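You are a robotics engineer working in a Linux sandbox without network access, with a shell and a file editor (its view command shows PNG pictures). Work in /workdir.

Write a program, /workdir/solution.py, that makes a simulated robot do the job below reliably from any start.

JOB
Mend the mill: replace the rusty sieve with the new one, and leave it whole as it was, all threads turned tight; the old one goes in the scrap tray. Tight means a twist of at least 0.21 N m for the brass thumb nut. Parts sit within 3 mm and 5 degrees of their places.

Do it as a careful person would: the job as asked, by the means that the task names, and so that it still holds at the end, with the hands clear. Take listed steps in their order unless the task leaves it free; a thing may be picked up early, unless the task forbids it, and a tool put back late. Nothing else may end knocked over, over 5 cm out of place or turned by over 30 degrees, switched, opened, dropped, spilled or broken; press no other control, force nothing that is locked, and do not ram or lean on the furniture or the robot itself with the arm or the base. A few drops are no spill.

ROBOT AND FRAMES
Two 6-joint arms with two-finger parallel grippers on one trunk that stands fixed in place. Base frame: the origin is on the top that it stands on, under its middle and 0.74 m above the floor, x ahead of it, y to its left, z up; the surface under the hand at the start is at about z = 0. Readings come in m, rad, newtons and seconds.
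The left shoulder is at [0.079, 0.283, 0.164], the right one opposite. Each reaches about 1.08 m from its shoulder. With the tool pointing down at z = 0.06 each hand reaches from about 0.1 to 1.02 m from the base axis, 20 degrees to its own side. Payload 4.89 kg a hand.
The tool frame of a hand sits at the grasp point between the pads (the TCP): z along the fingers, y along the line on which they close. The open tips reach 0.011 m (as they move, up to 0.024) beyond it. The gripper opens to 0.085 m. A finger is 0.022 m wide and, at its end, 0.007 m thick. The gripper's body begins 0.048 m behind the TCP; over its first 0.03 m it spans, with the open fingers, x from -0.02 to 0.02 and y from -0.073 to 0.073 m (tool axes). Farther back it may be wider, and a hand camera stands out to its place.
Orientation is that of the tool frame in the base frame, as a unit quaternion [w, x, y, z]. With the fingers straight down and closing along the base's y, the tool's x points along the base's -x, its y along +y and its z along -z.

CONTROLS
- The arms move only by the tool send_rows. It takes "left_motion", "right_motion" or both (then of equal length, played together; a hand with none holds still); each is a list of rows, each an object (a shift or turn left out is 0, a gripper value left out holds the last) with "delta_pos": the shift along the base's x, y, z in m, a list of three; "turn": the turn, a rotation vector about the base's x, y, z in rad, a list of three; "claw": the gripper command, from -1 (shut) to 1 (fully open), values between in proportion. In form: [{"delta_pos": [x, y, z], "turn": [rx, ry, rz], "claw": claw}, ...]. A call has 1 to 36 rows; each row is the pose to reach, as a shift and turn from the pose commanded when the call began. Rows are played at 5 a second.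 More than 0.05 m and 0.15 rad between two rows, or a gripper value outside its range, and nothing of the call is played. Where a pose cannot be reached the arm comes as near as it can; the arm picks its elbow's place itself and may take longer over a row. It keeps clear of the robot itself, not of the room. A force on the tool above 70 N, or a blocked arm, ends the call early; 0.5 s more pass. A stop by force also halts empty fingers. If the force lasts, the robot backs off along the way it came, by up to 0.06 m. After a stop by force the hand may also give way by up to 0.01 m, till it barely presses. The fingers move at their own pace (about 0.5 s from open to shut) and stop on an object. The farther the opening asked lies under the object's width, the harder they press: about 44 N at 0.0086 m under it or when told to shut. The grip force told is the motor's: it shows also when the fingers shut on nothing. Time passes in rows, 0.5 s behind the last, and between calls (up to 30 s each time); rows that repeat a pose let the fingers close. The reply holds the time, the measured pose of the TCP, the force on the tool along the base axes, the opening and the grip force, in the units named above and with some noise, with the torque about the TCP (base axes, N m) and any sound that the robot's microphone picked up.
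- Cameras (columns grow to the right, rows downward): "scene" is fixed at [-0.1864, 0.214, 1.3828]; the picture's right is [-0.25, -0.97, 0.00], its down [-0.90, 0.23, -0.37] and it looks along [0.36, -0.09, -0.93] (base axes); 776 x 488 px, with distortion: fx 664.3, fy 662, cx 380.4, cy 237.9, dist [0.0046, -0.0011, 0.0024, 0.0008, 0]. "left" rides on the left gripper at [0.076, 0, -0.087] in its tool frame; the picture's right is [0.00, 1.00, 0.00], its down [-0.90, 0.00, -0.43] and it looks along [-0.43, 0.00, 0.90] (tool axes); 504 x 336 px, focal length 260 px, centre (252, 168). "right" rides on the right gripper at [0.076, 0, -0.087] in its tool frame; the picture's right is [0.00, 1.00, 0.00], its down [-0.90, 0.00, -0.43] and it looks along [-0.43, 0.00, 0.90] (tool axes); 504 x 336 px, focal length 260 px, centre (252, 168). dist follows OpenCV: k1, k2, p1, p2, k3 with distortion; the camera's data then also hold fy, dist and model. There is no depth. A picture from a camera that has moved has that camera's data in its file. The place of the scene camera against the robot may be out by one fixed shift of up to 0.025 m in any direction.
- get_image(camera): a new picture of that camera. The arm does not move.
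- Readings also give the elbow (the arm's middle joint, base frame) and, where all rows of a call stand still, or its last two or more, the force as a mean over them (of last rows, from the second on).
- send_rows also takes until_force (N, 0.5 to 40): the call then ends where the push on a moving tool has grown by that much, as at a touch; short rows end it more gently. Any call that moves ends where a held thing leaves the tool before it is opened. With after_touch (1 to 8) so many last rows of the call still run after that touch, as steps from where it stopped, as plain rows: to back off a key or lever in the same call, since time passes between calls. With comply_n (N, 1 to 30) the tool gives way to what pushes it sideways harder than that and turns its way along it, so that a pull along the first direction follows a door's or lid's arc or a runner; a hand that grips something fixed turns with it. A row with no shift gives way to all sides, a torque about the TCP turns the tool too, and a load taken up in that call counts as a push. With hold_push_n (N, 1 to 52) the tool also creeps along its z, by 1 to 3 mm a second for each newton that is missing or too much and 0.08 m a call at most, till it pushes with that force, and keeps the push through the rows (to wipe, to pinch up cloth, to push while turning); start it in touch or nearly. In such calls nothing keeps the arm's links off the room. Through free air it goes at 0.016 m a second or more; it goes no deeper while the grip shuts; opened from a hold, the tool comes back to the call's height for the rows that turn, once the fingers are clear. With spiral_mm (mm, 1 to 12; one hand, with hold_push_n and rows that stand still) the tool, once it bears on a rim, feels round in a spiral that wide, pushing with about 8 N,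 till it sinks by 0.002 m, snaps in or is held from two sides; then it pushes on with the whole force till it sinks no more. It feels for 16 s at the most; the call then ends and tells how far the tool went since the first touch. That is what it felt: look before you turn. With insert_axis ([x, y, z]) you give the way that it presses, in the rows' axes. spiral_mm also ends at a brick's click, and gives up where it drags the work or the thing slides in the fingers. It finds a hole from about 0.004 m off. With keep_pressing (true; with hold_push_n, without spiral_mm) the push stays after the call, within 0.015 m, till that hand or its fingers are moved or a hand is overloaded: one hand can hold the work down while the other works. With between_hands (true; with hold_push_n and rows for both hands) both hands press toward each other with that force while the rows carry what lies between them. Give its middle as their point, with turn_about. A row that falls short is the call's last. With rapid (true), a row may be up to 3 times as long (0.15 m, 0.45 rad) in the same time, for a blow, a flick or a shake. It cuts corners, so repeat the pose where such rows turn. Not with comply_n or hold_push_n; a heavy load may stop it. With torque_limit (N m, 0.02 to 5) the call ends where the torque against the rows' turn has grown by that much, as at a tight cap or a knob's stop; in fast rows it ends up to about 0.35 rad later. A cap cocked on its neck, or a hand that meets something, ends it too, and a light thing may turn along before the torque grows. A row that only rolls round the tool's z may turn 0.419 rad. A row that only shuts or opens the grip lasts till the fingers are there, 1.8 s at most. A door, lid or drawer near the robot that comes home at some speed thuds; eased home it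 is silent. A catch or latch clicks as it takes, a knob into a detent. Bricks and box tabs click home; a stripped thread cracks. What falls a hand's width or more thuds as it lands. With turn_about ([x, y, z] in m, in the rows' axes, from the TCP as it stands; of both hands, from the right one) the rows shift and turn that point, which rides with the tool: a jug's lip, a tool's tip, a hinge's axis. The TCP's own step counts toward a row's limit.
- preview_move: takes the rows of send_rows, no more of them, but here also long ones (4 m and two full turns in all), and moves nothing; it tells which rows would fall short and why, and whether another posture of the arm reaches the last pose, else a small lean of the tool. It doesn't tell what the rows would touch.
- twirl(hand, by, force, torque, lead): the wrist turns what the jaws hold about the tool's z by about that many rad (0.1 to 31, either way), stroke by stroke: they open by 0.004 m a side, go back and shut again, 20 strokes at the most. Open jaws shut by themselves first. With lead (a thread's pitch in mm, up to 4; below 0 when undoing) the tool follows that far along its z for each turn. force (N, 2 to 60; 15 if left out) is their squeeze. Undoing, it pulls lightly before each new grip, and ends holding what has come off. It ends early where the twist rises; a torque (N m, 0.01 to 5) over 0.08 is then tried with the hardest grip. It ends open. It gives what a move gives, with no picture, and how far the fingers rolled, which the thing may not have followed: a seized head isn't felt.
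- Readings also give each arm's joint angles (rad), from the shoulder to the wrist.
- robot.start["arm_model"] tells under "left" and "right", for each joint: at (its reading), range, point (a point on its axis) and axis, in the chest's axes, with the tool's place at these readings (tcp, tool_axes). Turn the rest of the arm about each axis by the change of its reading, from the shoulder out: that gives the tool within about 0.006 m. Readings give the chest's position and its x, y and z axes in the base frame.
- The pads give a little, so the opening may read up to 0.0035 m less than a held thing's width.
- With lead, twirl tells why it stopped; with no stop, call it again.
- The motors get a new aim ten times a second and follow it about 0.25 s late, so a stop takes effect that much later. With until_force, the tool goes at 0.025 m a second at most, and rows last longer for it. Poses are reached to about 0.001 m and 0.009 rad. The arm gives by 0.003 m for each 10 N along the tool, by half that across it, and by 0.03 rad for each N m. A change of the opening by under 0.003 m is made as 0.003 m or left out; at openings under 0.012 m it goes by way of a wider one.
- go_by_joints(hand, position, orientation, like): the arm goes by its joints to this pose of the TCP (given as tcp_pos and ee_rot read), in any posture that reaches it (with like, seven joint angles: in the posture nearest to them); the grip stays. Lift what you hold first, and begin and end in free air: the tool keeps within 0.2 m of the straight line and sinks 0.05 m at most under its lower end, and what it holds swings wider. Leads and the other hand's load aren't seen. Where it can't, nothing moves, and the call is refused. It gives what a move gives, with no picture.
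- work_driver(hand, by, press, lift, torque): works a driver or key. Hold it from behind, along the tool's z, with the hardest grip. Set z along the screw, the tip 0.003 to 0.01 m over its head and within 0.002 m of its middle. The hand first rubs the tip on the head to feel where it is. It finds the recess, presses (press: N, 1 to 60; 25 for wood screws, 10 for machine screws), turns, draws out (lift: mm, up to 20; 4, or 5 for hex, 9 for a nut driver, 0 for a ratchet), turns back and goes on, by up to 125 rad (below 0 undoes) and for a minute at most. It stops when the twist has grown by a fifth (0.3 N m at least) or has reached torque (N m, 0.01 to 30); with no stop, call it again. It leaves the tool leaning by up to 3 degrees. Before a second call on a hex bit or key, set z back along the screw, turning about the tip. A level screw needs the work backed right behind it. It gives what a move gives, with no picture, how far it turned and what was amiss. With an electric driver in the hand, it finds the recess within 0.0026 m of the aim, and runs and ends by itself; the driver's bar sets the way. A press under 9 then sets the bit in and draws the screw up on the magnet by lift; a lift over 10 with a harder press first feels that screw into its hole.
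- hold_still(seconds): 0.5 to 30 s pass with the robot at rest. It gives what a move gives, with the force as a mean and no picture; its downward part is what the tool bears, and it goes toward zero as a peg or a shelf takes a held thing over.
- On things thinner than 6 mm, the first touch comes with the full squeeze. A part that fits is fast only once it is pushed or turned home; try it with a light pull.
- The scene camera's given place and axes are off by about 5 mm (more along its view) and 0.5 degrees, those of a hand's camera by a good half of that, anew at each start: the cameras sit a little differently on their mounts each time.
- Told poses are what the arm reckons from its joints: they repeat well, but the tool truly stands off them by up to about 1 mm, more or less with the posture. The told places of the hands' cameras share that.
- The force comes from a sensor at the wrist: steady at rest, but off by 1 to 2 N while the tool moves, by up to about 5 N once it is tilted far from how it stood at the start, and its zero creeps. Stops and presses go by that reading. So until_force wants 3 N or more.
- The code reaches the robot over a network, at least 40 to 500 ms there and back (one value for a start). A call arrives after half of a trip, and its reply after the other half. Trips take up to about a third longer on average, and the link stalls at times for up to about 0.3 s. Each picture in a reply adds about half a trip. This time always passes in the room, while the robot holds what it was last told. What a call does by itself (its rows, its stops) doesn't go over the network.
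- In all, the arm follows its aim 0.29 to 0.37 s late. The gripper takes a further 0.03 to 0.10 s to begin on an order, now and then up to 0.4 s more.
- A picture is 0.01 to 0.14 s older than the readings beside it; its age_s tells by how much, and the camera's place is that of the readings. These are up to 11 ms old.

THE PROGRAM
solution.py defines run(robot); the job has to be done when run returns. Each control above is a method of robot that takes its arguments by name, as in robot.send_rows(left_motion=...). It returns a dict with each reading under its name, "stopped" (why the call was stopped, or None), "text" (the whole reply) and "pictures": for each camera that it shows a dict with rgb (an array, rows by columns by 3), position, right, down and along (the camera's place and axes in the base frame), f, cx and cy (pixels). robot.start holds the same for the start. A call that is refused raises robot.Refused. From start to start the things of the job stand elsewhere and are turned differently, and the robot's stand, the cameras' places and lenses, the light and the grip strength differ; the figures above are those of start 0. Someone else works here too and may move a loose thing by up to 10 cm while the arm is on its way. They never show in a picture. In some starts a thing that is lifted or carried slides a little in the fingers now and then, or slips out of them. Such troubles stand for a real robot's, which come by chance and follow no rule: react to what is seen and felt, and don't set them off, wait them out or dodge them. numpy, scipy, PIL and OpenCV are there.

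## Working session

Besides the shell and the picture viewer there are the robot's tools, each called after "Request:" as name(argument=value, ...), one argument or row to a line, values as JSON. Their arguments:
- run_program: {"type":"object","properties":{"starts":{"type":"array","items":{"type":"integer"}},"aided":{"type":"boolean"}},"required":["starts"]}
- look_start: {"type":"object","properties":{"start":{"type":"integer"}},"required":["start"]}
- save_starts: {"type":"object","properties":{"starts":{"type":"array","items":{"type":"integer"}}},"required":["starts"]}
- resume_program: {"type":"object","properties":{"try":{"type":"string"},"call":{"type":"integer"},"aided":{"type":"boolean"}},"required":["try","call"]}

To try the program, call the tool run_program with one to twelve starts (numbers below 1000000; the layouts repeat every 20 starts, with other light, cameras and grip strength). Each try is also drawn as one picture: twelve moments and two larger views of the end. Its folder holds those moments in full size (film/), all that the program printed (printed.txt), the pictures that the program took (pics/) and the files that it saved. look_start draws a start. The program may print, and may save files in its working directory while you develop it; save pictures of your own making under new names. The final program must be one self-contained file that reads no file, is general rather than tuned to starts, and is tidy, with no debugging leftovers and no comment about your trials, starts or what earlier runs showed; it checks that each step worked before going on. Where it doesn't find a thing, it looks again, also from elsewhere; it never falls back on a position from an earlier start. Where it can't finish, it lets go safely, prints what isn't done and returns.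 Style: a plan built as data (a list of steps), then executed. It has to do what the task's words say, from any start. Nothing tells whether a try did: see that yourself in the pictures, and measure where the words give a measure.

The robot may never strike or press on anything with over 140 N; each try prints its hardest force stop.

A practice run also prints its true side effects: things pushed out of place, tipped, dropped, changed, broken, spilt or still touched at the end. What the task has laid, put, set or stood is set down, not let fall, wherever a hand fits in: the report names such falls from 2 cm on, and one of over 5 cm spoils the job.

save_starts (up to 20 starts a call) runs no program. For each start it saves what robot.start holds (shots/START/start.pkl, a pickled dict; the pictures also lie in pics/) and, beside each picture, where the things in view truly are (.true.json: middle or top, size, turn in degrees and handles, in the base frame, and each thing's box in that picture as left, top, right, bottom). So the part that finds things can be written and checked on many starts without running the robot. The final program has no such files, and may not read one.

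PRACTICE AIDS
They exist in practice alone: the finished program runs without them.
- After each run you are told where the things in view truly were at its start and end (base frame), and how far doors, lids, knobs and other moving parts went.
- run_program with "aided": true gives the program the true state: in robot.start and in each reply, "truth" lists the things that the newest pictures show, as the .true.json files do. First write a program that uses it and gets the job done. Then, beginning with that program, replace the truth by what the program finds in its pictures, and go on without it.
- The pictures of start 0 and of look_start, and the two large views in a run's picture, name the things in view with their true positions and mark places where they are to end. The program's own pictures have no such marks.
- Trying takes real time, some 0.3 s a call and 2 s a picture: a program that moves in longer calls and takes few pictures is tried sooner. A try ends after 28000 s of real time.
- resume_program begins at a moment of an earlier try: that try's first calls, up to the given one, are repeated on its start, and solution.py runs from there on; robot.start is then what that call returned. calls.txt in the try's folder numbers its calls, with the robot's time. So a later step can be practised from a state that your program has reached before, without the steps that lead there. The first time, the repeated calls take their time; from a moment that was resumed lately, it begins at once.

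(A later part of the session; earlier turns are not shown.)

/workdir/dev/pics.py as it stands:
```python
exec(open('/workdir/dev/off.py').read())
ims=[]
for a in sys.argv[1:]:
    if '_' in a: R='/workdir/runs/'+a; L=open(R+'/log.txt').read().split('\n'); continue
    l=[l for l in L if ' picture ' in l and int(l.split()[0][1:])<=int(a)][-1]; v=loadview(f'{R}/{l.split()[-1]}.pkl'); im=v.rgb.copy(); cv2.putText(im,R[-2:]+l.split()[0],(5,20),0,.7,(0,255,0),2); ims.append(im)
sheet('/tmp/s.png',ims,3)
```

Request:
run_program(
  starts=[72,73,74,75,76,77,78,79,80,81],
  aided=true,
)

```text
start 72: the program ran to its end; ended at 1731 s after 795 calls; force stops 0; side effects: none; picture: runs/025_start72/film.png
truly, at the start (base frame, m): vegetable mill bowl middle [0.311, 0.025, 0.085], turned -92.0 degrees; new sieve middle [0.249, 0.194, 0.024], turned -92.0 degrees; mill crank middle [0.286, -0.015, 0.114], turned -92.0 degrees; brass thumb nut middle [0.286, 0.002, 0.146], turned -92.0 degrees; rusty sieve middle [0.286, 0.002, 0.06], turned -92.0 degrees; scrap top [0.252, -0.221, 0.016], turned -92.0 degrees; leaflet middle [0.662, 0.007, 0.133], turned -89.0 degrees; cheese mill crank middle [0.892, -0.345, 0.28], turned to -0.0 degrees (shut 0.0, open 360.0); cheese mill middle [0.885, -0.338, 0.245], turned 90.0 degrees; cheese dish middle [0.885, -0.25, 0.14], turned 90.0 degrees; scrap tray middle [0.252, -0.221, 0.021], turned -92.0 degrees; mill board middle [0.346, 0.0, 0.006], turned -92.0 degrees
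truly, at the end (base frame, m): vegetable mill bowl middle [0.309, 0.025, 0.085], turned -92.0 degrees; new sieve middle [0.284, 0.002, 0.06], turned -67.0 degrees; mill crank middle [0.517, 0.225, 0.031], turned 155.0 degrees; brass thumb nut middle [0.41, -0.117, 0.021], turned 11.0 degrees; rusty sieve middle [0.255, -0.224, 0.028], turned -83.0 degrees; scrap top [0.252, -0.221, 0.016], turned -92.0 degrees; scrap tray middle [0.252, -0.221, 0.021], turned -92.0 degrees
truly, parts that move: cheese mill crank turns from 0 (shut) to 360 (open) degrees: -0 at the start, -0 to -0 on the way, -0 at the end; nutcracker lever turns from 0 (shut) to 77 (open) degrees: 0 at the start, 0 to 0 on the way, 0 at the end
lay the crank aside: the crank slipped out of the fingers
put the crank back: the crank slipped out of the fingers
put the crank back: the crank slipped out of the fingers
put the crank back: the fingers did not get to the crank
put the crank back: the fingers did not get to the crank
put the crank back: the fingers did not get to the crank
put the crank back: the fingers did not get to the crank
Not done: put the crank back; put the thumb nut on the post; screw the thumb nut tight; inspect the mill; take the hands away

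start 73: the program ran to its end; ended at 895 s after 385 calls; force stops 0; side effects: none; picture: runs/025_start73/film.png
truly, at the start (base frame, m): vegetable mill bowl middle [0.259, 0.049, 0.085], turned -90.0 degrees; new sieve middle [0.19, 0.215, 0.024], turned -90.0 degrees; mill crank middle [0.235, 0.008, 0.114], turned -90.0 degrees; brass thumb nut middle [0.235, 0.025, 0.146], turned -90.0 degrees; rusty sieve middle [0.235, 0.025, 0.06], turned -90.0 degrees; scrap top [0.21, -0.2, 0.016], turned -90.0 degrees; cheese mill lid middle [0.846, -0.25, 0.383], turned to -0.0 degrees (shut 0.0, open 100.0); cheese mill middle [0.835, -0.238, 0.245], turned 90.0 degrees; leaflet middle [0.594, 0.086, 0.133], turned -87.0 degrees; cheese dish middle [0.835, -0.15, 0.14], turned 90.0 degrees; nutcracker lever middle [0.807, -0.415, 0.286], turned to 0.0 degrees (shut 0.0, open 77.0); spinner crank middle [0.895, 0.108, 0.282], turned to -0.0 degrees (shut 0.0, open 360.0); spinner lid middle [0.897, 0.06, 0.243], turned to -0.0 degrees (shut 0.0, open 95.0); salad spinner middle [0.887, 0.06, 0.174], turned 90.0 degrees
truly, at the end (base frame, m): vegetable mill bowl middle [0.26, 0.049, 0.085], turned -89.0 degrees; new sieve middle [0.236, 0.025, 0.06], turned -89.0 degrees; mill crank middle [0.238, 0.008, 0.114], turned -86.0 degrees; brass thumb nut middle [0.237, 0.025, 0.146], turned 2.0 degrees; rusty sieve middle [0.214, -0.201, 0.028], turned -83.0 degrees; scrap top [0.211, -0.2, 0.016], turned -90.0 degrees; nutcracker lever middle [0.807, -0.415, 0.286], turned to 0.0 degrees (shut 0.0, open 77.0); cheese mill presser middle [0.825, -0.25, 0.352], slid to -0.0 (shut 0.0, open 0.038)
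truly, parts that move: cheese mill lid turns from 0 (shut) to 100 (open) degrees: -0 at the start, -0 to -0 on the way, -0 at the end; nutcracker lever turns from 0 (shut) to 77 (open) degrees: 0 at the start, 0 to 0 on the way, 0 at the end; spinner crank turns from 0 (shut) to 360 (open) degrees: -0 at the start, -0 to -0 on the way, -0 at the end; spinner lid turns from 0 (shut) to 95 (open) degrees: -0 at the start, -0 to -0 on the way, -0 at the end; cheese mill presser slides from 0 (shut) to 38 (open) mm: -0 at the start, -0 to -0 on the way, -0 at the end
put the crank back: the crank slipped out of the fingers
put the thumb nut on the post: the thumb nut slipped out of the fingers
The mill is mended.

start 74: the program ran to its end; ended at 817 s after 399 calls; force stops 0; side effects: none; picture: runs/025_start74/film.png
truly, at the start (base frame, m): vegetable mill bowl middle [0.265, 0.062, 0.085], turned -92.0 degrees; new sieve middle [0.202, 0.231, 0.024], turned -92.0 degrees; mill crank middle [0.24, 0.022, 0.114], turned -92.0 degrees; brass thumb nut middle [0.24, 0.039, 0.146], turned -92.0 degrees; rusty sieve middle [0.24, 0.039, 0.06], turned -92.0 degrees; scrap top [0.208, -0.185, 0.016], turned -92.0 degrees; leaflet middle [0.601, -0.006, 0.133], turned -90.0 degrees; cheese mill middle [0.835, -0.288, 0.245], turned 90.0 degrees; cheese dish middle [0.835, -0.2, 0.14], turned 90.0 degrees; spinner lid middle [0.897, 0.01, 0.243], turned to -0.0 degrees (shut 0.0, open 95.0); salad spinner middle [0.887, 0.01, 0.174], turned 90.0 degrees; spinner basket middle [0.895, 0.01, 0.164], turned to -0.0 degrees (shut 0.0, open 360.0); nutcracker lever middle [0.807, -0.465, 0.286], turned to 0.0 degrees (shut 0.0, open 77.0)
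truly, at the end (base frame, m): vegetable mill bowl middle [0.267, 0.062, 0.085], turned -91.0 degrees; new sieve middle [0.242, 0.039, 0.06], turned -92.0 degrees; mill crank middle [0.414, -0.152, 0.032], turned -23.0 degrees; brass thumb nut middle [0.362, -0.141, 0.021], turned 14.0 degrees; rusty sieve middle [0.217, -0.189, 0.028], turned -82.0 degrees; scrap top [0.208, -0.185, 0.016], turned -92.0 degrees; nutcracker lever middle [0.807, -0.465, 0.286], turned to 0.0 degrees (shut 0.0, open 77.0); cheese mill crank middle [0.842, -0.295, 0.28], turned to -0.0 degrees (shut 0.0, open 360.0); cheese mill middle [0.835, -0.288, 0.245], turned 90.0 degrees
truly, parts that move: spinner lid turns from 0 (shut) to 95 (open) degrees: -0 at the start, -0 to -0 on the way, -0 at the end; spinner basket turns from 0 (shut) to 360 (open) degrees: -0 at the start, -0 to -0 on the way, -0 at the end; nutcracker lever turns from 0 (shut) to 77 (open) degrees: 0 at the start, 0 to 0 on the way, 0 at the end; cheese mill crank turns from 0 (shut) to 360 (open) degrees: -0 at the start, -0 to -0 on the way, -0 at the end
unscrew the thumb nut: the thumb nut slipped out of the fingers
put the rusty sieve in the scrap tray: the rusty sieve slipped out of the fingers
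put the crank back: the crank slipped out of the fingers
put the crank back: there is no room to move the crank
put the crank back: there is no room to move the crank
put the crank back: there is no room to move the crank
put the crank back: there is no room to move the crank
put the crank back: there is no room to move the crank
Not done: put the crank back; put the thumb nut on the post; screw the thumb nut tight; inspect the mill; take the hands away

start 75: the program ran to its end; ended at 968 s after 453 calls; force stops 0; side effects: none; picture: runs/025_start75/film.png
truly, at the start (base frame, m): vegetable mill bowl middle [0.317, 0.049, 0.085], turned -88.0 degrees; new sieve middle [0.242, 0.213, 0.024], turned -88.0 degrees; mill crank middle [0.295, 0.008, 0.114], turned -88.0 degrees; brass thumb nut middle [0.294, 0.025, 0.146], turned -88.0 degrees; rusty sieve middle [0.294, 0.025, 0.06], turned -88.0 degrees; scrap top [0.278, -0.201, 0.016], turned -88.0 degrees; leaflet middle [0.657, 0.017, 0.133], turned -88.0 degrees; cheese mill presser middle [0.875, -0.35, 0.352], slid to -0.0 (shut 0.0, open 0.038); cheese mill lid middle [0.896, -0.35, 0.383], turned to -0.0 degrees (shut 0.0, open 100.0); cheese mill middle [0.885, -0.338, 0.245], turned 90.0 degrees; cheese dish middle [0.885, -0.25, 0.14], turned 90.0 degrees
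truly, at the end (base frame, m): vegetable mill bowl middle [0.317, 0.048, 0.085], turned -86.0 degrees; new sieve middle [0.295, 0.023, 0.06], turned -87.0 degrees; mill crank middle [0.296, 0.007, 0.114], turned -86.0 degrees; brass thumb nut middle [0.295, 0.023, 0.146], turned 29.0 degrees; rusty sieve middle [0.279, -0.197, 0.028], turned -88.0 degrees; scrap top [0.278, -0.201, 0.016], turned -88.0 degrees; scrap tray middle [0.278, -0.201, 0.021], turned -88.0 degrees
truly, parts that move: cheese mill presser slides from 0 (shut) to 38 (open) mm: -0 at the start, -0 to -0 on the way, -0 at the end; cheese mill lid turns from 0 (shut) to 100 (open) degrees: -0 at the start, -0 to -0 on the way, -0 at the end; nutcracker lever turns from 0 (shut) to 77 (open) degrees: 0 at the start, 0 to 0 on the way, 0 at the end
unscrew the thumb nut: the thumb nut slipped out of the fingers
put the crank back: the crank slipped out of the fingers
The mill is mended.

start 76: the program ran to its end; ended at 903 s after 446 calls; force stops 0; side effects: none; picture: runs/025_start76/film.png
truly, at the start (base frame, m): vegetable mill bowl middle [0.263, 0.041, 0.085], turned -87.0 degrees; new sieve middle [0.185, 0.203, 0.024], turned -87.0 degrees; mill crank middle [0.241, -0.001, 0.114], turned -87.0 degrees; brass thumb nut middle [0.24, 0.016, 0.146], turned -87.0 degrees; rusty sieve middle [0.24, 0.016, 0.06], turned -87.0 degrees; scrap top [0.226, -0.21, 0.016], turned -87.0 degrees; cheese mill lid middle [0.846, -0.3, 0.383], turned to -0.0 degrees (shut 0.0, open 100.0); cheese mill middle [0.835, -0.288, 0.245], turned 90.0 degrees; cheese dish middle [0.835, -0.2, 0.14], turned 90.0 degrees; nutcracker lever middle [0.807, -0.465, 0.286],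 turned to 0.0 degrees (shut 0.0, open 77.0); leaflet middle [0.605, 0.03, 0.133], turned -90.0 degrees; spinner lid middle [0.897, 0.01, 0.243], turned to -0.0 degrees (shut 0.0, open 95.0); spinner crank middle [0.895, 0.058, 0.282], turned to -0.0 degrees (shut 0.0, open 360.0); salad spinner middle [0.887, 0.01, 0.174], turned 90.0 degrees; spinner basket middle [0.895, 0.01, 0.164], turned to -0.0 degrees (shut 0.0, open 360.0); lever nutcracker middle [0.882, -0.465, 0.147], turned 90.0 degrees
truly, at the end (base frame, m): vegetable mill bowl middle [0.259, 0.041, 0.085], turned -88.0 degrees; new sieve middle [0.236, 0.017, 0.06], turned -69.0 degrees; mill crank middle [0.237, 0.0, 0.114], turned -89.0 degrees; brass thumb nut middle [0.237, 0.016, 0.146], turned -1.0 degrees; rusty sieve middle [0.228, -0.213, 0.028], turned -84.0 degrees; scrap top [0.226, -0.21, 0.016], turned -87.0 degrees; nutcracker lever middle [0.807, -0.465, 0.286], turned to 0.0 degrees (shut 0.0, open 77.0); cheese mill presser middle [0.825, -0.3, 0.352], slid to -0.0 (shut 0.0, open 0.038); cheese mill lid middle [0.846, -0.3, 0.383], turned to -0.0 degrees (shut 0.0, open 100.0); scrap tray middle [0.226, -0.21, 0.021], turned -87.0 degrees; cheese mill crank middle [0.842, -0.295, 0.28], turned to -0.0 degrees (shut 0.0, open 360.0); cheese mill middle [0.835, -0.288, 0.245], turned 90.0 degrees
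truly, parts that move: cheese mill lid turns from 0 (shut) to 100 (open) degrees: -0 at the start, -0 to -0 on the way, -0 at the end; nutcracker lever turns from 0 (shut) to 77 (open) degrees: 0 at the start, 0 to 0 on the way, 0 at the end; spinner lid turns from 0 (shut) to 95 (open) degrees: -0 at the start, -0 to -0 on the way, -0 at the end; spinner crank turns from 0 (shut) to 360 (open) degrees: -0 at the start, -0 to -0 on the way, -0 at the end; spinner basket turns from 0 (shut) to 360 (open) degrees: -0 at the start, -0 to -0 on the way, -0 at the end; cheese mill presser slides from 0 (shut) to 38 (open) mm: -0 at the start, -0 to -0 on the way, -0 at the end; cheese mill crank turns from 0 (shut) to 360 (open) degrees: -0 at the start, -0 to -0 on the way, -0 at the end
seat the new sieve: the new sieve slipped out of the fingers
put the crank back: the crank slipped out of the fingers
The mill is mended.

start 77: the program ran to its end; ended at 1110 s after 468 calls; force stops 0; side effects: none; picture: runs/025_start77/film.png
truly, at the start (base frame, m): vegetable mill bowl middle [0.259, 0.054, 0.085], turned -90.0 degrees; new sieve middle [0.19, 0.22, 0.024], turned -90.0 degrees; mill crank middle [0.235, 0.013, 0.114], turned -90.0 degrees; brass thumb nut middle [0.235, 0.03, 0.146], turned -90.0 degrees; rusty sieve middle [0.235, 0.03, 0.06], turned -90.0 degrees; scrap top [0.21, -0.195, 0.016], turned -90.0 degrees; cheese mill lid middle [0.846, -0.3, 0.383], turned to -0.0 degrees (shut 0.0, open 100.0); cheese mill crank middle [0.842, -0.295, 0.28], turned to -0.0 degrees (shut 0.0, open 360.0); cheese mill middle [0.835, -0.288, 0.245], turned 90.0 degrees; leaflet middle [0.582, 0.012, 0.133], turned -89.0 degrees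; cheese dish middle [0.835, -0.2, 0.14], turned 90.0 degrees; nutcracker lever middle [0.807, -0.465, 0.286], turned to 0.0 degrees (shut 0.0, open 77.0); spinner lid middle [0.897, 0.01, 0.243], turned to -0.0 degrees (shut 0.0, open 95.0)
truly, at the end (base frame, m): vegetable mill bowl middle [0.258, 0.055, 0.085], turned -90.0 degrees; new sieve middle [0.234, 0.031, 0.06], turned -90.0 degrees; mill crank middle [0.235, 0.015, 0.114], turned -88.0 degrees; brass thumb nut middle [0.234, 0.031, 0.146], turned 35.0 degrees; rusty sieve middle [0.212, -0.198, 0.028], turned -84.0 degrees; scrap top [0.21, -0.195, 0.016], turned -90.0 degrees; nutcracker lever middle [0.807, -0.465, 0.286], turned to 0.0 degrees (shut 0.0, open 77.0); cheese mill crank middle [0.842, -0.295, 0.28], turned to -0.0 degrees (shut 0.0, open 360.0); cheese mill middle [0.835, -0.288, 0.245], turned 90.0 degrees
truly, parts that move: cheese mill lid turns from 0 (shut) to 100 (open) degrees: -0 at the start, -0 to -0 on the way, -0 at the end; cheese mill crank turns from 0 (shut) to 360 (open) degrees: -0 at the start, -0 to -0 on the way, -0 at the end; nutcracker lever turns from 0 (shut) to 77 (open) degrees: 0 at the start, 0 to 0 on the way, 0 at the end; spinner lid turns from 0 (shut) to 95 (open) degrees: -0 at the start, -0 to -0 on the way, -0 at the end
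lay the crank aside: the crank slipped out of the fingers
put the rusty sieve in the scrap tray: the rusty sieve slipped out of the fingers
The mill is mended.

start 78: the program ran to its end; ended at 842 s after 418 calls; force stops 0; side effects: none; picture: runs/025_start78/film.png
truly, at the start (base frame, m): vegetable mill bowl middle [0.309, 0.036, 0.085], turned -88.0 degrees; new sieve middle [0.235, 0.2, 0.024], turned -88.0 degrees; mill crank middle [0.286, -0.005, 0.114], turned -88.0 degrees; brass thumb nut middle [0.286, 0.012, 0.146], turned -88.0 degrees; rusty sieve middle [0.286, 0.012, 0.06], turned -88.0 degrees; cheese mill middle [0.885, -0.338, 0.245], turned 90.0 degrees; nutcracker lever middle [0.857, -0.515, 0.286], turned to 0.0 degrees (shut 0.0, open 77.0); cheese dish middle [0.885, -0.25, 0.14], turned 90.0 degrees; leaflet middle [0.645, -0.037, 0.133], turned -90.0 degrees; spinner lid middle [0.947, -0.04, 0.243], turned to -0.0 degrees (shut 0.0, open 95.0); mill board middle [0.346, 0.014, 0.006], turned -88.0 degrees; lever nutcracker middle [0.932, -0.515, 0.147], turned 90.0 degrees
truly, at the end (base frame, m): vegetable mill bowl middle [0.309, 0.036, 0.085], turned -88.0 degrees; new sieve middle [0.287, 0.011, 0.06], turned -88.0 degrees; mill crank middle [0.401, -0.155, 0.034], turned 18.0 degrees; brass thumb nut middle [0.431, -0.172, 0.021], turned 24.0 degrees; rusty sieve middle [0.269, -0.217, 0.028], turned -83.0 degrees; scrap tray middle [0.268, -0.214, 0.021], turned -88.0 degrees
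truly, parts that move: nutcracker lever turns from 0 (shut) to 77 (open) degrees: 0 at the start, 0 to 0 on the way, 0 at the end; spinner lid turns from 0 (shut) to 95 (open) degrees: -0 at the start, -0 to -0 on the way, -0 at the end
lay the crank aside: the crank slipped out of the fingers
put the crank back: the crank slipped out of the fingers
put the crank back: the fingers did not get to the crank
put the crank back: there is no room to move the crank
put the crank back: there is no room to move the crank
put the crank back: there is no room to move the crank
put the crank back: there is no room to move the crank
Not done: put the crank back; put the thumb nut on the post; screw the thumb nut tight; inspect the mill; take the hands away

start 79: the program ran to its end; ended at 1482 s after 604 calls; force stops 0; side effects: none; picture: runs/025_start79/film.png
truly, at the start (base frame, m): vegetable mill bowl middle [0.26, 0.049, 0.085], turned -91.0 degrees; new sieve middle [0.193, 0.216, 0.024], turned -91.0 degrees; mill crank middle [0.236, 0.008, 0.114], turned -91.0 degrees; brass thumb nut middle [0.236, 0.025, 0.146], turned -91.0 degrees; rusty sieve middle [0.236, 0.025, 0.06], turned -91.0 degrees; scrap top [0.209, -0.2, 0.016], turned -91.0 degrees; leaflet middle [0.593, -0.018, 0.133], turned -93.0 degrees; cheese mill middle [0.835, -0.288, 0.245], turned 90.0 degrees; cheese dish middle [0.835, -0.2, 0.14], turned 90.0 degrees; nutcracker lever middle [0.807, -0.465, 0.286], turned to 0.0 degrees (shut 0.0, open 77.0); spinner lid middle [0.897, 0.01, 0.243], turned to -0.0 degrees (shut 0.0, open 95.0); spinner crank middle [0.895, 0.058, 0.282], turned to -0.0 degrees (shut 0.0, open 360.0); scrap tray middle [0.209, -0.2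, 0.021], turned -91.0 degrees; salad spinner middle [0.887, 0.01, 0.174], turned 90.0 degrees
truly, at the end (base frame, m): vegetable mill bowl middle [0.262, 0.047, 0.085], turned -89.0 degrees; new sieve middle [0.238, 0.023, 0.06], turned -94.0 degrees; mill crank middle [0.238, 0.007, 0.114], turned -92.0 degrees; brass thumb nut middle [0.238, 0.023, 0.146], turned -1.0 degrees; rusty sieve middle [0.21, -0.2, 0.028], turned -85.0 degrees; nutcracker lever middle [0.807, -0.465, 0.286], turned to 0.0 degrees (shut 0.0, open 77.0); cheese mill middle [0.835, -0.288, 0.245], turned 90.0 degrees
truly, parts that move: nutcracker lever turns from 0 (shut) to 77 (open) degrees: 0 at the start, 0 to 0 on the way, 0 at the end; spinner lid turns from 0 (shut) to 95 (open) degrees: -0 at the start, -0 to -0 on the way, -0 at the end; spinner crank turns from 0 (shut) to 360 (open) degrees: -0 at the start, -0 to -0 on the way, -0 at the end
put the rusty sieve in the scrap tray: the rusty sieve slipped out of the fingers
put the crank back: the crank slipped out of the fingers
The mill is mended.

start 80: the program ran to its end; ended at 919 s after 465 calls; force stops 0; side effects: none; picture: runs/025_start80/film.png
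truly, at the start (base frame, m): vegetable mill bowl middle [0.265, 0.042, 0.085], turned -87.0 degrees; new sieve middle [0.188, 0.205, 0.024], turned -87.0 degrees; mill crank middle [0.243, 0.001, 0.114], turned -87.0 degrees; brass thumb nut middle [0.242, 0.018, 0.146], turned -87.0 degrees; rusty sieve middle [0.242, 0.018, 0.06], turned -87.0 degrees; leaflet middle [0.609, 0.019, 0.133], turned -89.0 degrees; cheese mill presser middle [0.825, -0.3, 0.352], slid to -0.0 (shut 0.0, open 0.038); spinner crank middle [0.895, 0.058, 0.282], turned to -0.0 degrees (shut 0.0, open 360.0); cheese mill lid middle [0.846, -0.3, 0.383], turned to -0.0 degrees (shut 0.0, open 100.0); cheese mill crank middle [0.842, -0.295, 0.28], turned to -0.0 degrees (shut 0.0, open 360.0)
truly, at the end (base frame, m): vegetable mill bowl middle [0.267, 0.04, 0.085], turned -86.0 degrees; new sieve middle [0.246, 0.014, 0.06], turned -87.0 degrees; mill crank middle [0.246, -0.002, 0.114], turned -88.0 degrees; brass thumb nut middle [0.245, 0.014, 0.146], turned -3.0 degrees; rusty sieve middle [0.229, -0.211, 0.028], turned -85.0 degrees; nutcracker lever middle [0.807, -0.465, 0.286], turned to 0.0 degrees (shut 0.0, open 77.0); cheese mill crank middle [0.842, -0.295, 0.28], turned to -0.0 degrees (shut 0.0, open 360.0); scrap tray middle [0.227, -0.208, 0.021], turned -87.0 degrees; cheese mill middle [0.835, -0.288, 0.245], turned 90.0 degrees
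truly, parts that move: cheese mill presser slides from 0 (shut) to 38 (open) mm: -0 at the start, -0 to -0 on the way, -0 at the end; spinner crank turns from 0 (shut) to 360 (open) degrees: -0 at the start, -0 to -0 on the way, -0 at the end; cheese mill lid turns from 0 (shut) to 100 (open) degrees: -0 at the start, -0 to -0 on the way, -0 at the end; cheese mill crank turns from 0 (shut) to 360 (open) degrees: -0 at the start, -0 to -0 on the way, -0 at the end; nutcracker lever turns from 0 (shut) to 77 (open) degrees: 0 at the start, 0 to 0 on the way, 0 at the end
lay the crank aside: the crank slipped out of the fingers
put the thumb nut on the post: the thumb nut slipped out of the fingers
The mill is mended.

start 81: the program ran to its end; ended at 1077 s after 466 calls; force stops 0; side effects: none; picture: runs/025_start81/film.png
truly, at the start (base frame, m): vegetable mill bowl middle [0.259, 0.058, 0.085], turned -90.0 degrees; new sieve middle [0.19, 0.224, 0.024], turned -90.0 degrees; mill crank middle [0.235, 0.017, 0.114], turned -90.0 degrees; brass thumb nut middle [0.235, 0.034, 0.146], turned -90.0 degrees; rusty sieve middle [0.235, 0.034, 0.06], turned -90.0 degrees; leaflet middle [0.601, 0.077, 0.133], turned -92.0 degrees; spinner crank middle [0.895, 0.058, 0.282], turned to -0.0 degrees (shut 0.0, open 360.0)
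truly, at the end (base frame, m): vegetable mill bowl middle [0.259, 0.058, 0.085], turned -90.0 degrees; new sieve middle [0.236, 0.034, 0.06], turned -86.0 degrees; mill crank middle [0.353, -0.117, 0.034], turned 10.0 degrees; brass thumb nut middle [0.375, -0.131, 0.021], turned 22.0 degrees; rusty sieve middle [0.213, -0.194, 0.028], turned -85.0 degrees; nutcracker lever middle [0.807, -0.465, 0.286], turned to 0.0 degrees (shut 0.0, open 77.0); cheese mill middle [0.835, -0.288, 0.245], turned 90.0 degrees
truly, parts that move: spinner crank turns from 0 (shut) to 360 (open) degrees: -0 at the start, -0 to -0 on the way, -0 at the end; nutcracker lever turns from 0 (shut) to 77 (open) degrees: 0 at the start, 0 to 0 on the way, 0 at the end
seat the new sieve: the new sieve slipped out of the fingers
put the crank back: the crank slipped out of the fingers
put the crank back: there is no room to move the crank
put the crank back: there is no room to move the crank
put the crank back: there is no room to move the crank
put the crank back: there is no room to move the crank
put the crank back: there is no room to move the crank
Not done: put the crank back; put the thumb nut on the post; screw the thumb nut tight; inspect the mill; take the hands away
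```

```bash
cd /workdir; for s in 72 73 74 75 76 77 78 79 80 81; do echo "== $s"; grep -a "^\* DROP (\|!!!!!\|^\* hunt near crank\|^\* choose.* crank" runs/025_start$s/log.txt | awk '/DROP \(.crank/{f=1} f' | sed 's/ cpu=.*//; s/  */ /g; s/trueyaw=.*//; s/thick 0.02 //; s/merit=0.00//; s/crank //; s/\.[0-9] / /g' | uniq | cut -c1-125 | head -14; done 2>&1 | grep -v "slipped" | head -90; a=(); for s in 74 78 81; do n=$(grep -a -m1 -B8 "no room to move" runs/025_start$s/log.txt | grep -ao "^#[0-9]*" | tail -1 | tr -d '#'); a+=(025_start$s $n); done; n=$(grep -a -m1 -B8 "did not get to" runs/025_start72/log.txt | grep -ao "^#[0-9]*" | tail -1 | tr -d '#'); python3 dev/pics.py ${a[@]} 025_start72 $((n-22)) $((n-8)) $n
```

```text
== 72
* DROP ('crank', 'off') at [283. 2. 179.]
* hunt near p=[284 3 54.5] yaw=-81 tilt=1 merit=0.85 ERR=[-0 0 0.1] 
* choose right margin 0.005 cost 0.00 take 98/0 leave 57/0 exits 1 p=[ 430 -256 12. ] yaw=-122 tilt=0 
* choose right margin 0.005 cost 0.00 take 57/0 leave 87/0 exits 1 p=[285 2 54. ] yaw=-92 tilt=0 
* DROP ('crank', 'on') at [ 430. -256. 113.]
* hunt near p=[ 534 -375 45.9] yaw=137 tilt=115 merit=0.78 ERR=[0. 0 1.4] 
* choose right margin 0.005 cost 0.30 take 43/42 leave 87/50 exits 1 p=[ 431 -231 31.2] yaw=177 tilt=25 
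* hunt near p=[ 437 -332 58.1] yaw=113 tilt=116 merit=0.81 ERR=[-0 -0 0.7] 
* choose left margin 0.005 cost 0.30 take 10/26 leave 57/65 exits 1 p=[343 264 28.9] yaw=119 tilt=25 
* hunt near p=[358 445 45. ] yaw=-106 tilt=115 merit=0.79 ERR=[ 2 -0 0.4] 
* choose left margin 0.005 cost 0.30 take -16/15 leave -63/5 exits 1 p=[376 213 61.1] yaw=-152 tilt=110 
* hunt near p=[386 226 56.9] yaw=-148 tilt=115 merit=0.80 ERR=[ 1 -0 0.6] 
== 73
* DROP ('crank', 'on') at [ 396. -194. 61.]
* hunt near p=[ 396 -184 11.9] yaw=-129 tilt=0 merit=1.00 ERR=[-0 0 -0.2] 
* choose right margin 0.005 cost 0.00 take 50/0 leave 90/0 exits 1 p=[233 25 54. ] yaw=-90 tilt=0 
* DROP ('thumb nut', 'on') at [356. -94. 58.]
== 74
* DROP ('crank', 'on') at [ 405. -217. 170.]
* hunt near p=[ 485 -325 46.9] yaw=137 tilt=116 merit=0.76 ERR=[ 1 -0 1.4] 
* choose right margin 0.005 cost 0.30 take 43/44 leave -62/50 exits 1 p=[ 416 -241 31.2] yaw=27 tilt=25 
* hunt near p=[ 377 -197 56.3] yaw=-22 tilt=115 merit=0.78 ERR=[ 0 -2 -1. ] 
* !!!!! put the back: there is no room to move the crank
== 75
* DROP ('crank', 'on') at [ 415. -136. 56.]
* hunt near p=[ 416 -129 12.2] yaw=-120 tilt=0 merit=0.97 ERR=[ 0 -0 0.1] 
* choose right margin 0.005 cost 0.00 take 60/0 leave 92/0 exits 1 p=[293 23 54. ] yaw=-87 tilt=0 
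== 76
* DROP ('crank', 'on') at [387. -54. 186.]
* hunt near p=[ 446 -141 58.4] yaw=157 tilt=115 merit=0.79 ERR=[-0 0 1.6] 
* choose right margin 0.005 cost 0.40 take -118/57 leave 93/60 exits 1 p=[ 398 -241 12. ] yaw=2 tilt=0 
* hunt near p=[ 398. -242. 12.] yaw=1 tilt=0 merit=0.97 ERR=[-1. 0 0. ] 
* choose right margin 0.005 cost 0.00 take 2/0 leave -87/0 exits 1 p=[237 16 54. ] yaw=-87 tilt=0 
== 77
* DROP ('crank', 'off') at [235. 31. 162.]
* hunt near p=[234 32. 54.8] yaw=-78 tilt=1 merit=0.86 ERR=[-0 -0 0.3] 
* choose right margin 0.005 cost 0.00 take 102/0 leave 60/0 exits 1 p=[ 391 -187 12. ] yaw=-119 tilt=0 
* DROP ('rusty sieve', 'off') at [234. 31. 99.]
* choose right margin 0.005 cost 0.00 take 59/0 leave 90/0 exits 1 p=[230 30 54. ] yaw=-89 tilt=0 
== 78
* DROP ('crank', 'off') at [304. 0. 186.]
* hunt near p=[299 -12 94. ] yaw=-60 tilt=64 merit=0.81 ERR=[ 0 -1 -0.8] 
* choose right margin 0.005 cost 0.30 take 125/35 leave 62/30 exits 1 p=[444 -67. 12. ] yaw=-118 tilt=0 
* hunt near p=[444 -68 12.1] yaw=-117 tilt=0 merit=0.97 ERR=[ 0 -1 0.1] 
* choose left margin 0.005 cost 0.00 take -118/0 leave -88/0 exits 1 p=[285 12 54. ] yaw=-88 tilt=0 
* DROP ('crank', 'on') at [442. -67. 84.]
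* hunt near p=[ 523. -155 55.3] yaw=162 tilt=114 merit=0.80 ERR=[ 1 -1. -0.5] 
* choose right margin 0.005 cost 0.30 take 63/30 leave -58/65 exits 3 p=[ 457 -268 28.9] yaw=3 tilt=25 
* hunt near p=[ 397 -215 57.1] yaw=17 tilt=115 merit=0.79 ERR=[ 0 -2 0.6] 
* choose right margin 0.0005 cost 0.30 take -84/20 leave 62/5 exits 1 p=[ 471 -197 60.8] yaw=162 tilt=110 
* !!!!! put the back: the fingers did not get to the crank
* hunt near p=[ 397 -215 56.3] yaw=16 tilt=114 merit=0.78 ERR=[ 0 -2 -0.3] 
== 79
* DROP ('crank', 'on') at [ 401. -232. 111.]
* hunt near p=[ 476. -339 45.8] yaw=131 tilt=115 merit=0.80 ERR=[2 0 1. ] 
* choose right margin 0.005 cost 0.30 take 37/42 leave -61/50 exits 1 p=[ 412 -255 31.2] yaw=29 tilt=25 
* hunt near p=[ 380 -230 56.6] yaw=-18 tilt=115 merit=0.75 ERR=[ 1. -1 -1. ] 
* choose right margin 0.002 cost 0.40 take 71/40 leave 89/50 exits 1 p=[ 399 -259 31.2] yaw=-0 tilt=25 
* hunt near p=[ 370 -221 57.1] yaw=-29 tilt=115 merit=0.83 ERR=[ 0 -1 -0.5] 
* choose right margin 0.0005 cost 0.40 take 60/25 leave 89/65 exits 1 p=[ 399 -259 31.2] yaw=-0 tilt=25 
* hunt near p=[ 470 -297 55.1] yaw=32 tilt=113 merit=0.82 ERR=[ 2. -0 0.3] 
* choose right margin 0.005 cost 0.40 take 122/54 leave 89/60 exits 3 p=[ 399 -233 12. ] yaw=-0 tilt=0 
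* hunt near p=[ 400 -234 12.1] yaw=-0 tilt=0 merit=0.98 ERR=[ 1 -0 0.1] 
* choose right margin 0.005 cost 0.00 take 0/0 leave -91/0 exits 1 p=[233 23 54. ] yaw=-90 tilt=0 
== 80
* DROP ('crank', 'off') at [245. 17. 154.]
* hunt near p=[244 18 54.4] yaw=-77 tilt=1 merit=0.85 ERR=[ 1 0. -0. ] 
* choose right margin 0.005 cost 0.00 take 103/0 leave 62/0 exits 1 p=[ 406 -245 12. ] yaw=-117 tilt=0 
* choose right margin 0.005 cost 0.00 take 62/0 leave 92/0 exits 1 p=[244 15 54. ] yaw=-87 tilt=0 
* DROP ('thumb nut', 'on') at [ 389. -147. 146.]
== 81
* DROP ('crank', 'on') at [ 394. -230. 142.]
* hunt near p=[ 396 -358 45.8] yaw=119 tilt=116 merit=0.77 ERR=[0 0 0.1] 
* choose right margin 0.005 cost 0.30 take 28/17 leave 60/5 exits 1 p=[ 423. -182. 61.1] yaw=149 tilt=110 
* hunt near p=[ 428 -190 56.6] yaw=150 tilt=116 merit=0.78 ERR=[ 0 0 -0.5] 
* choose right margin 0.005 cost 0.30 take 56/44 leave 90/50 exits 1 p=[ 394 -205 31.2] yaw=179 tilt=25 
* hunt near p=[ 428 -264 56.8] yaw=137 tilt=116 merit=0.79 ERR=[-0 0 -0.5] 
* choose right margin 0.005 cost 0.30 take 45/29 leave -60/65 exits 1 p=[ 407 -252 31.2] yaw=29 tilt=25 
* hunt near p=[ 340 -175 57. ] yaw=9 tilt=115 merit=0.77 ERR=[-0. -1 0.8] 
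* !!!!! put the back: there is no room to move the crank
```

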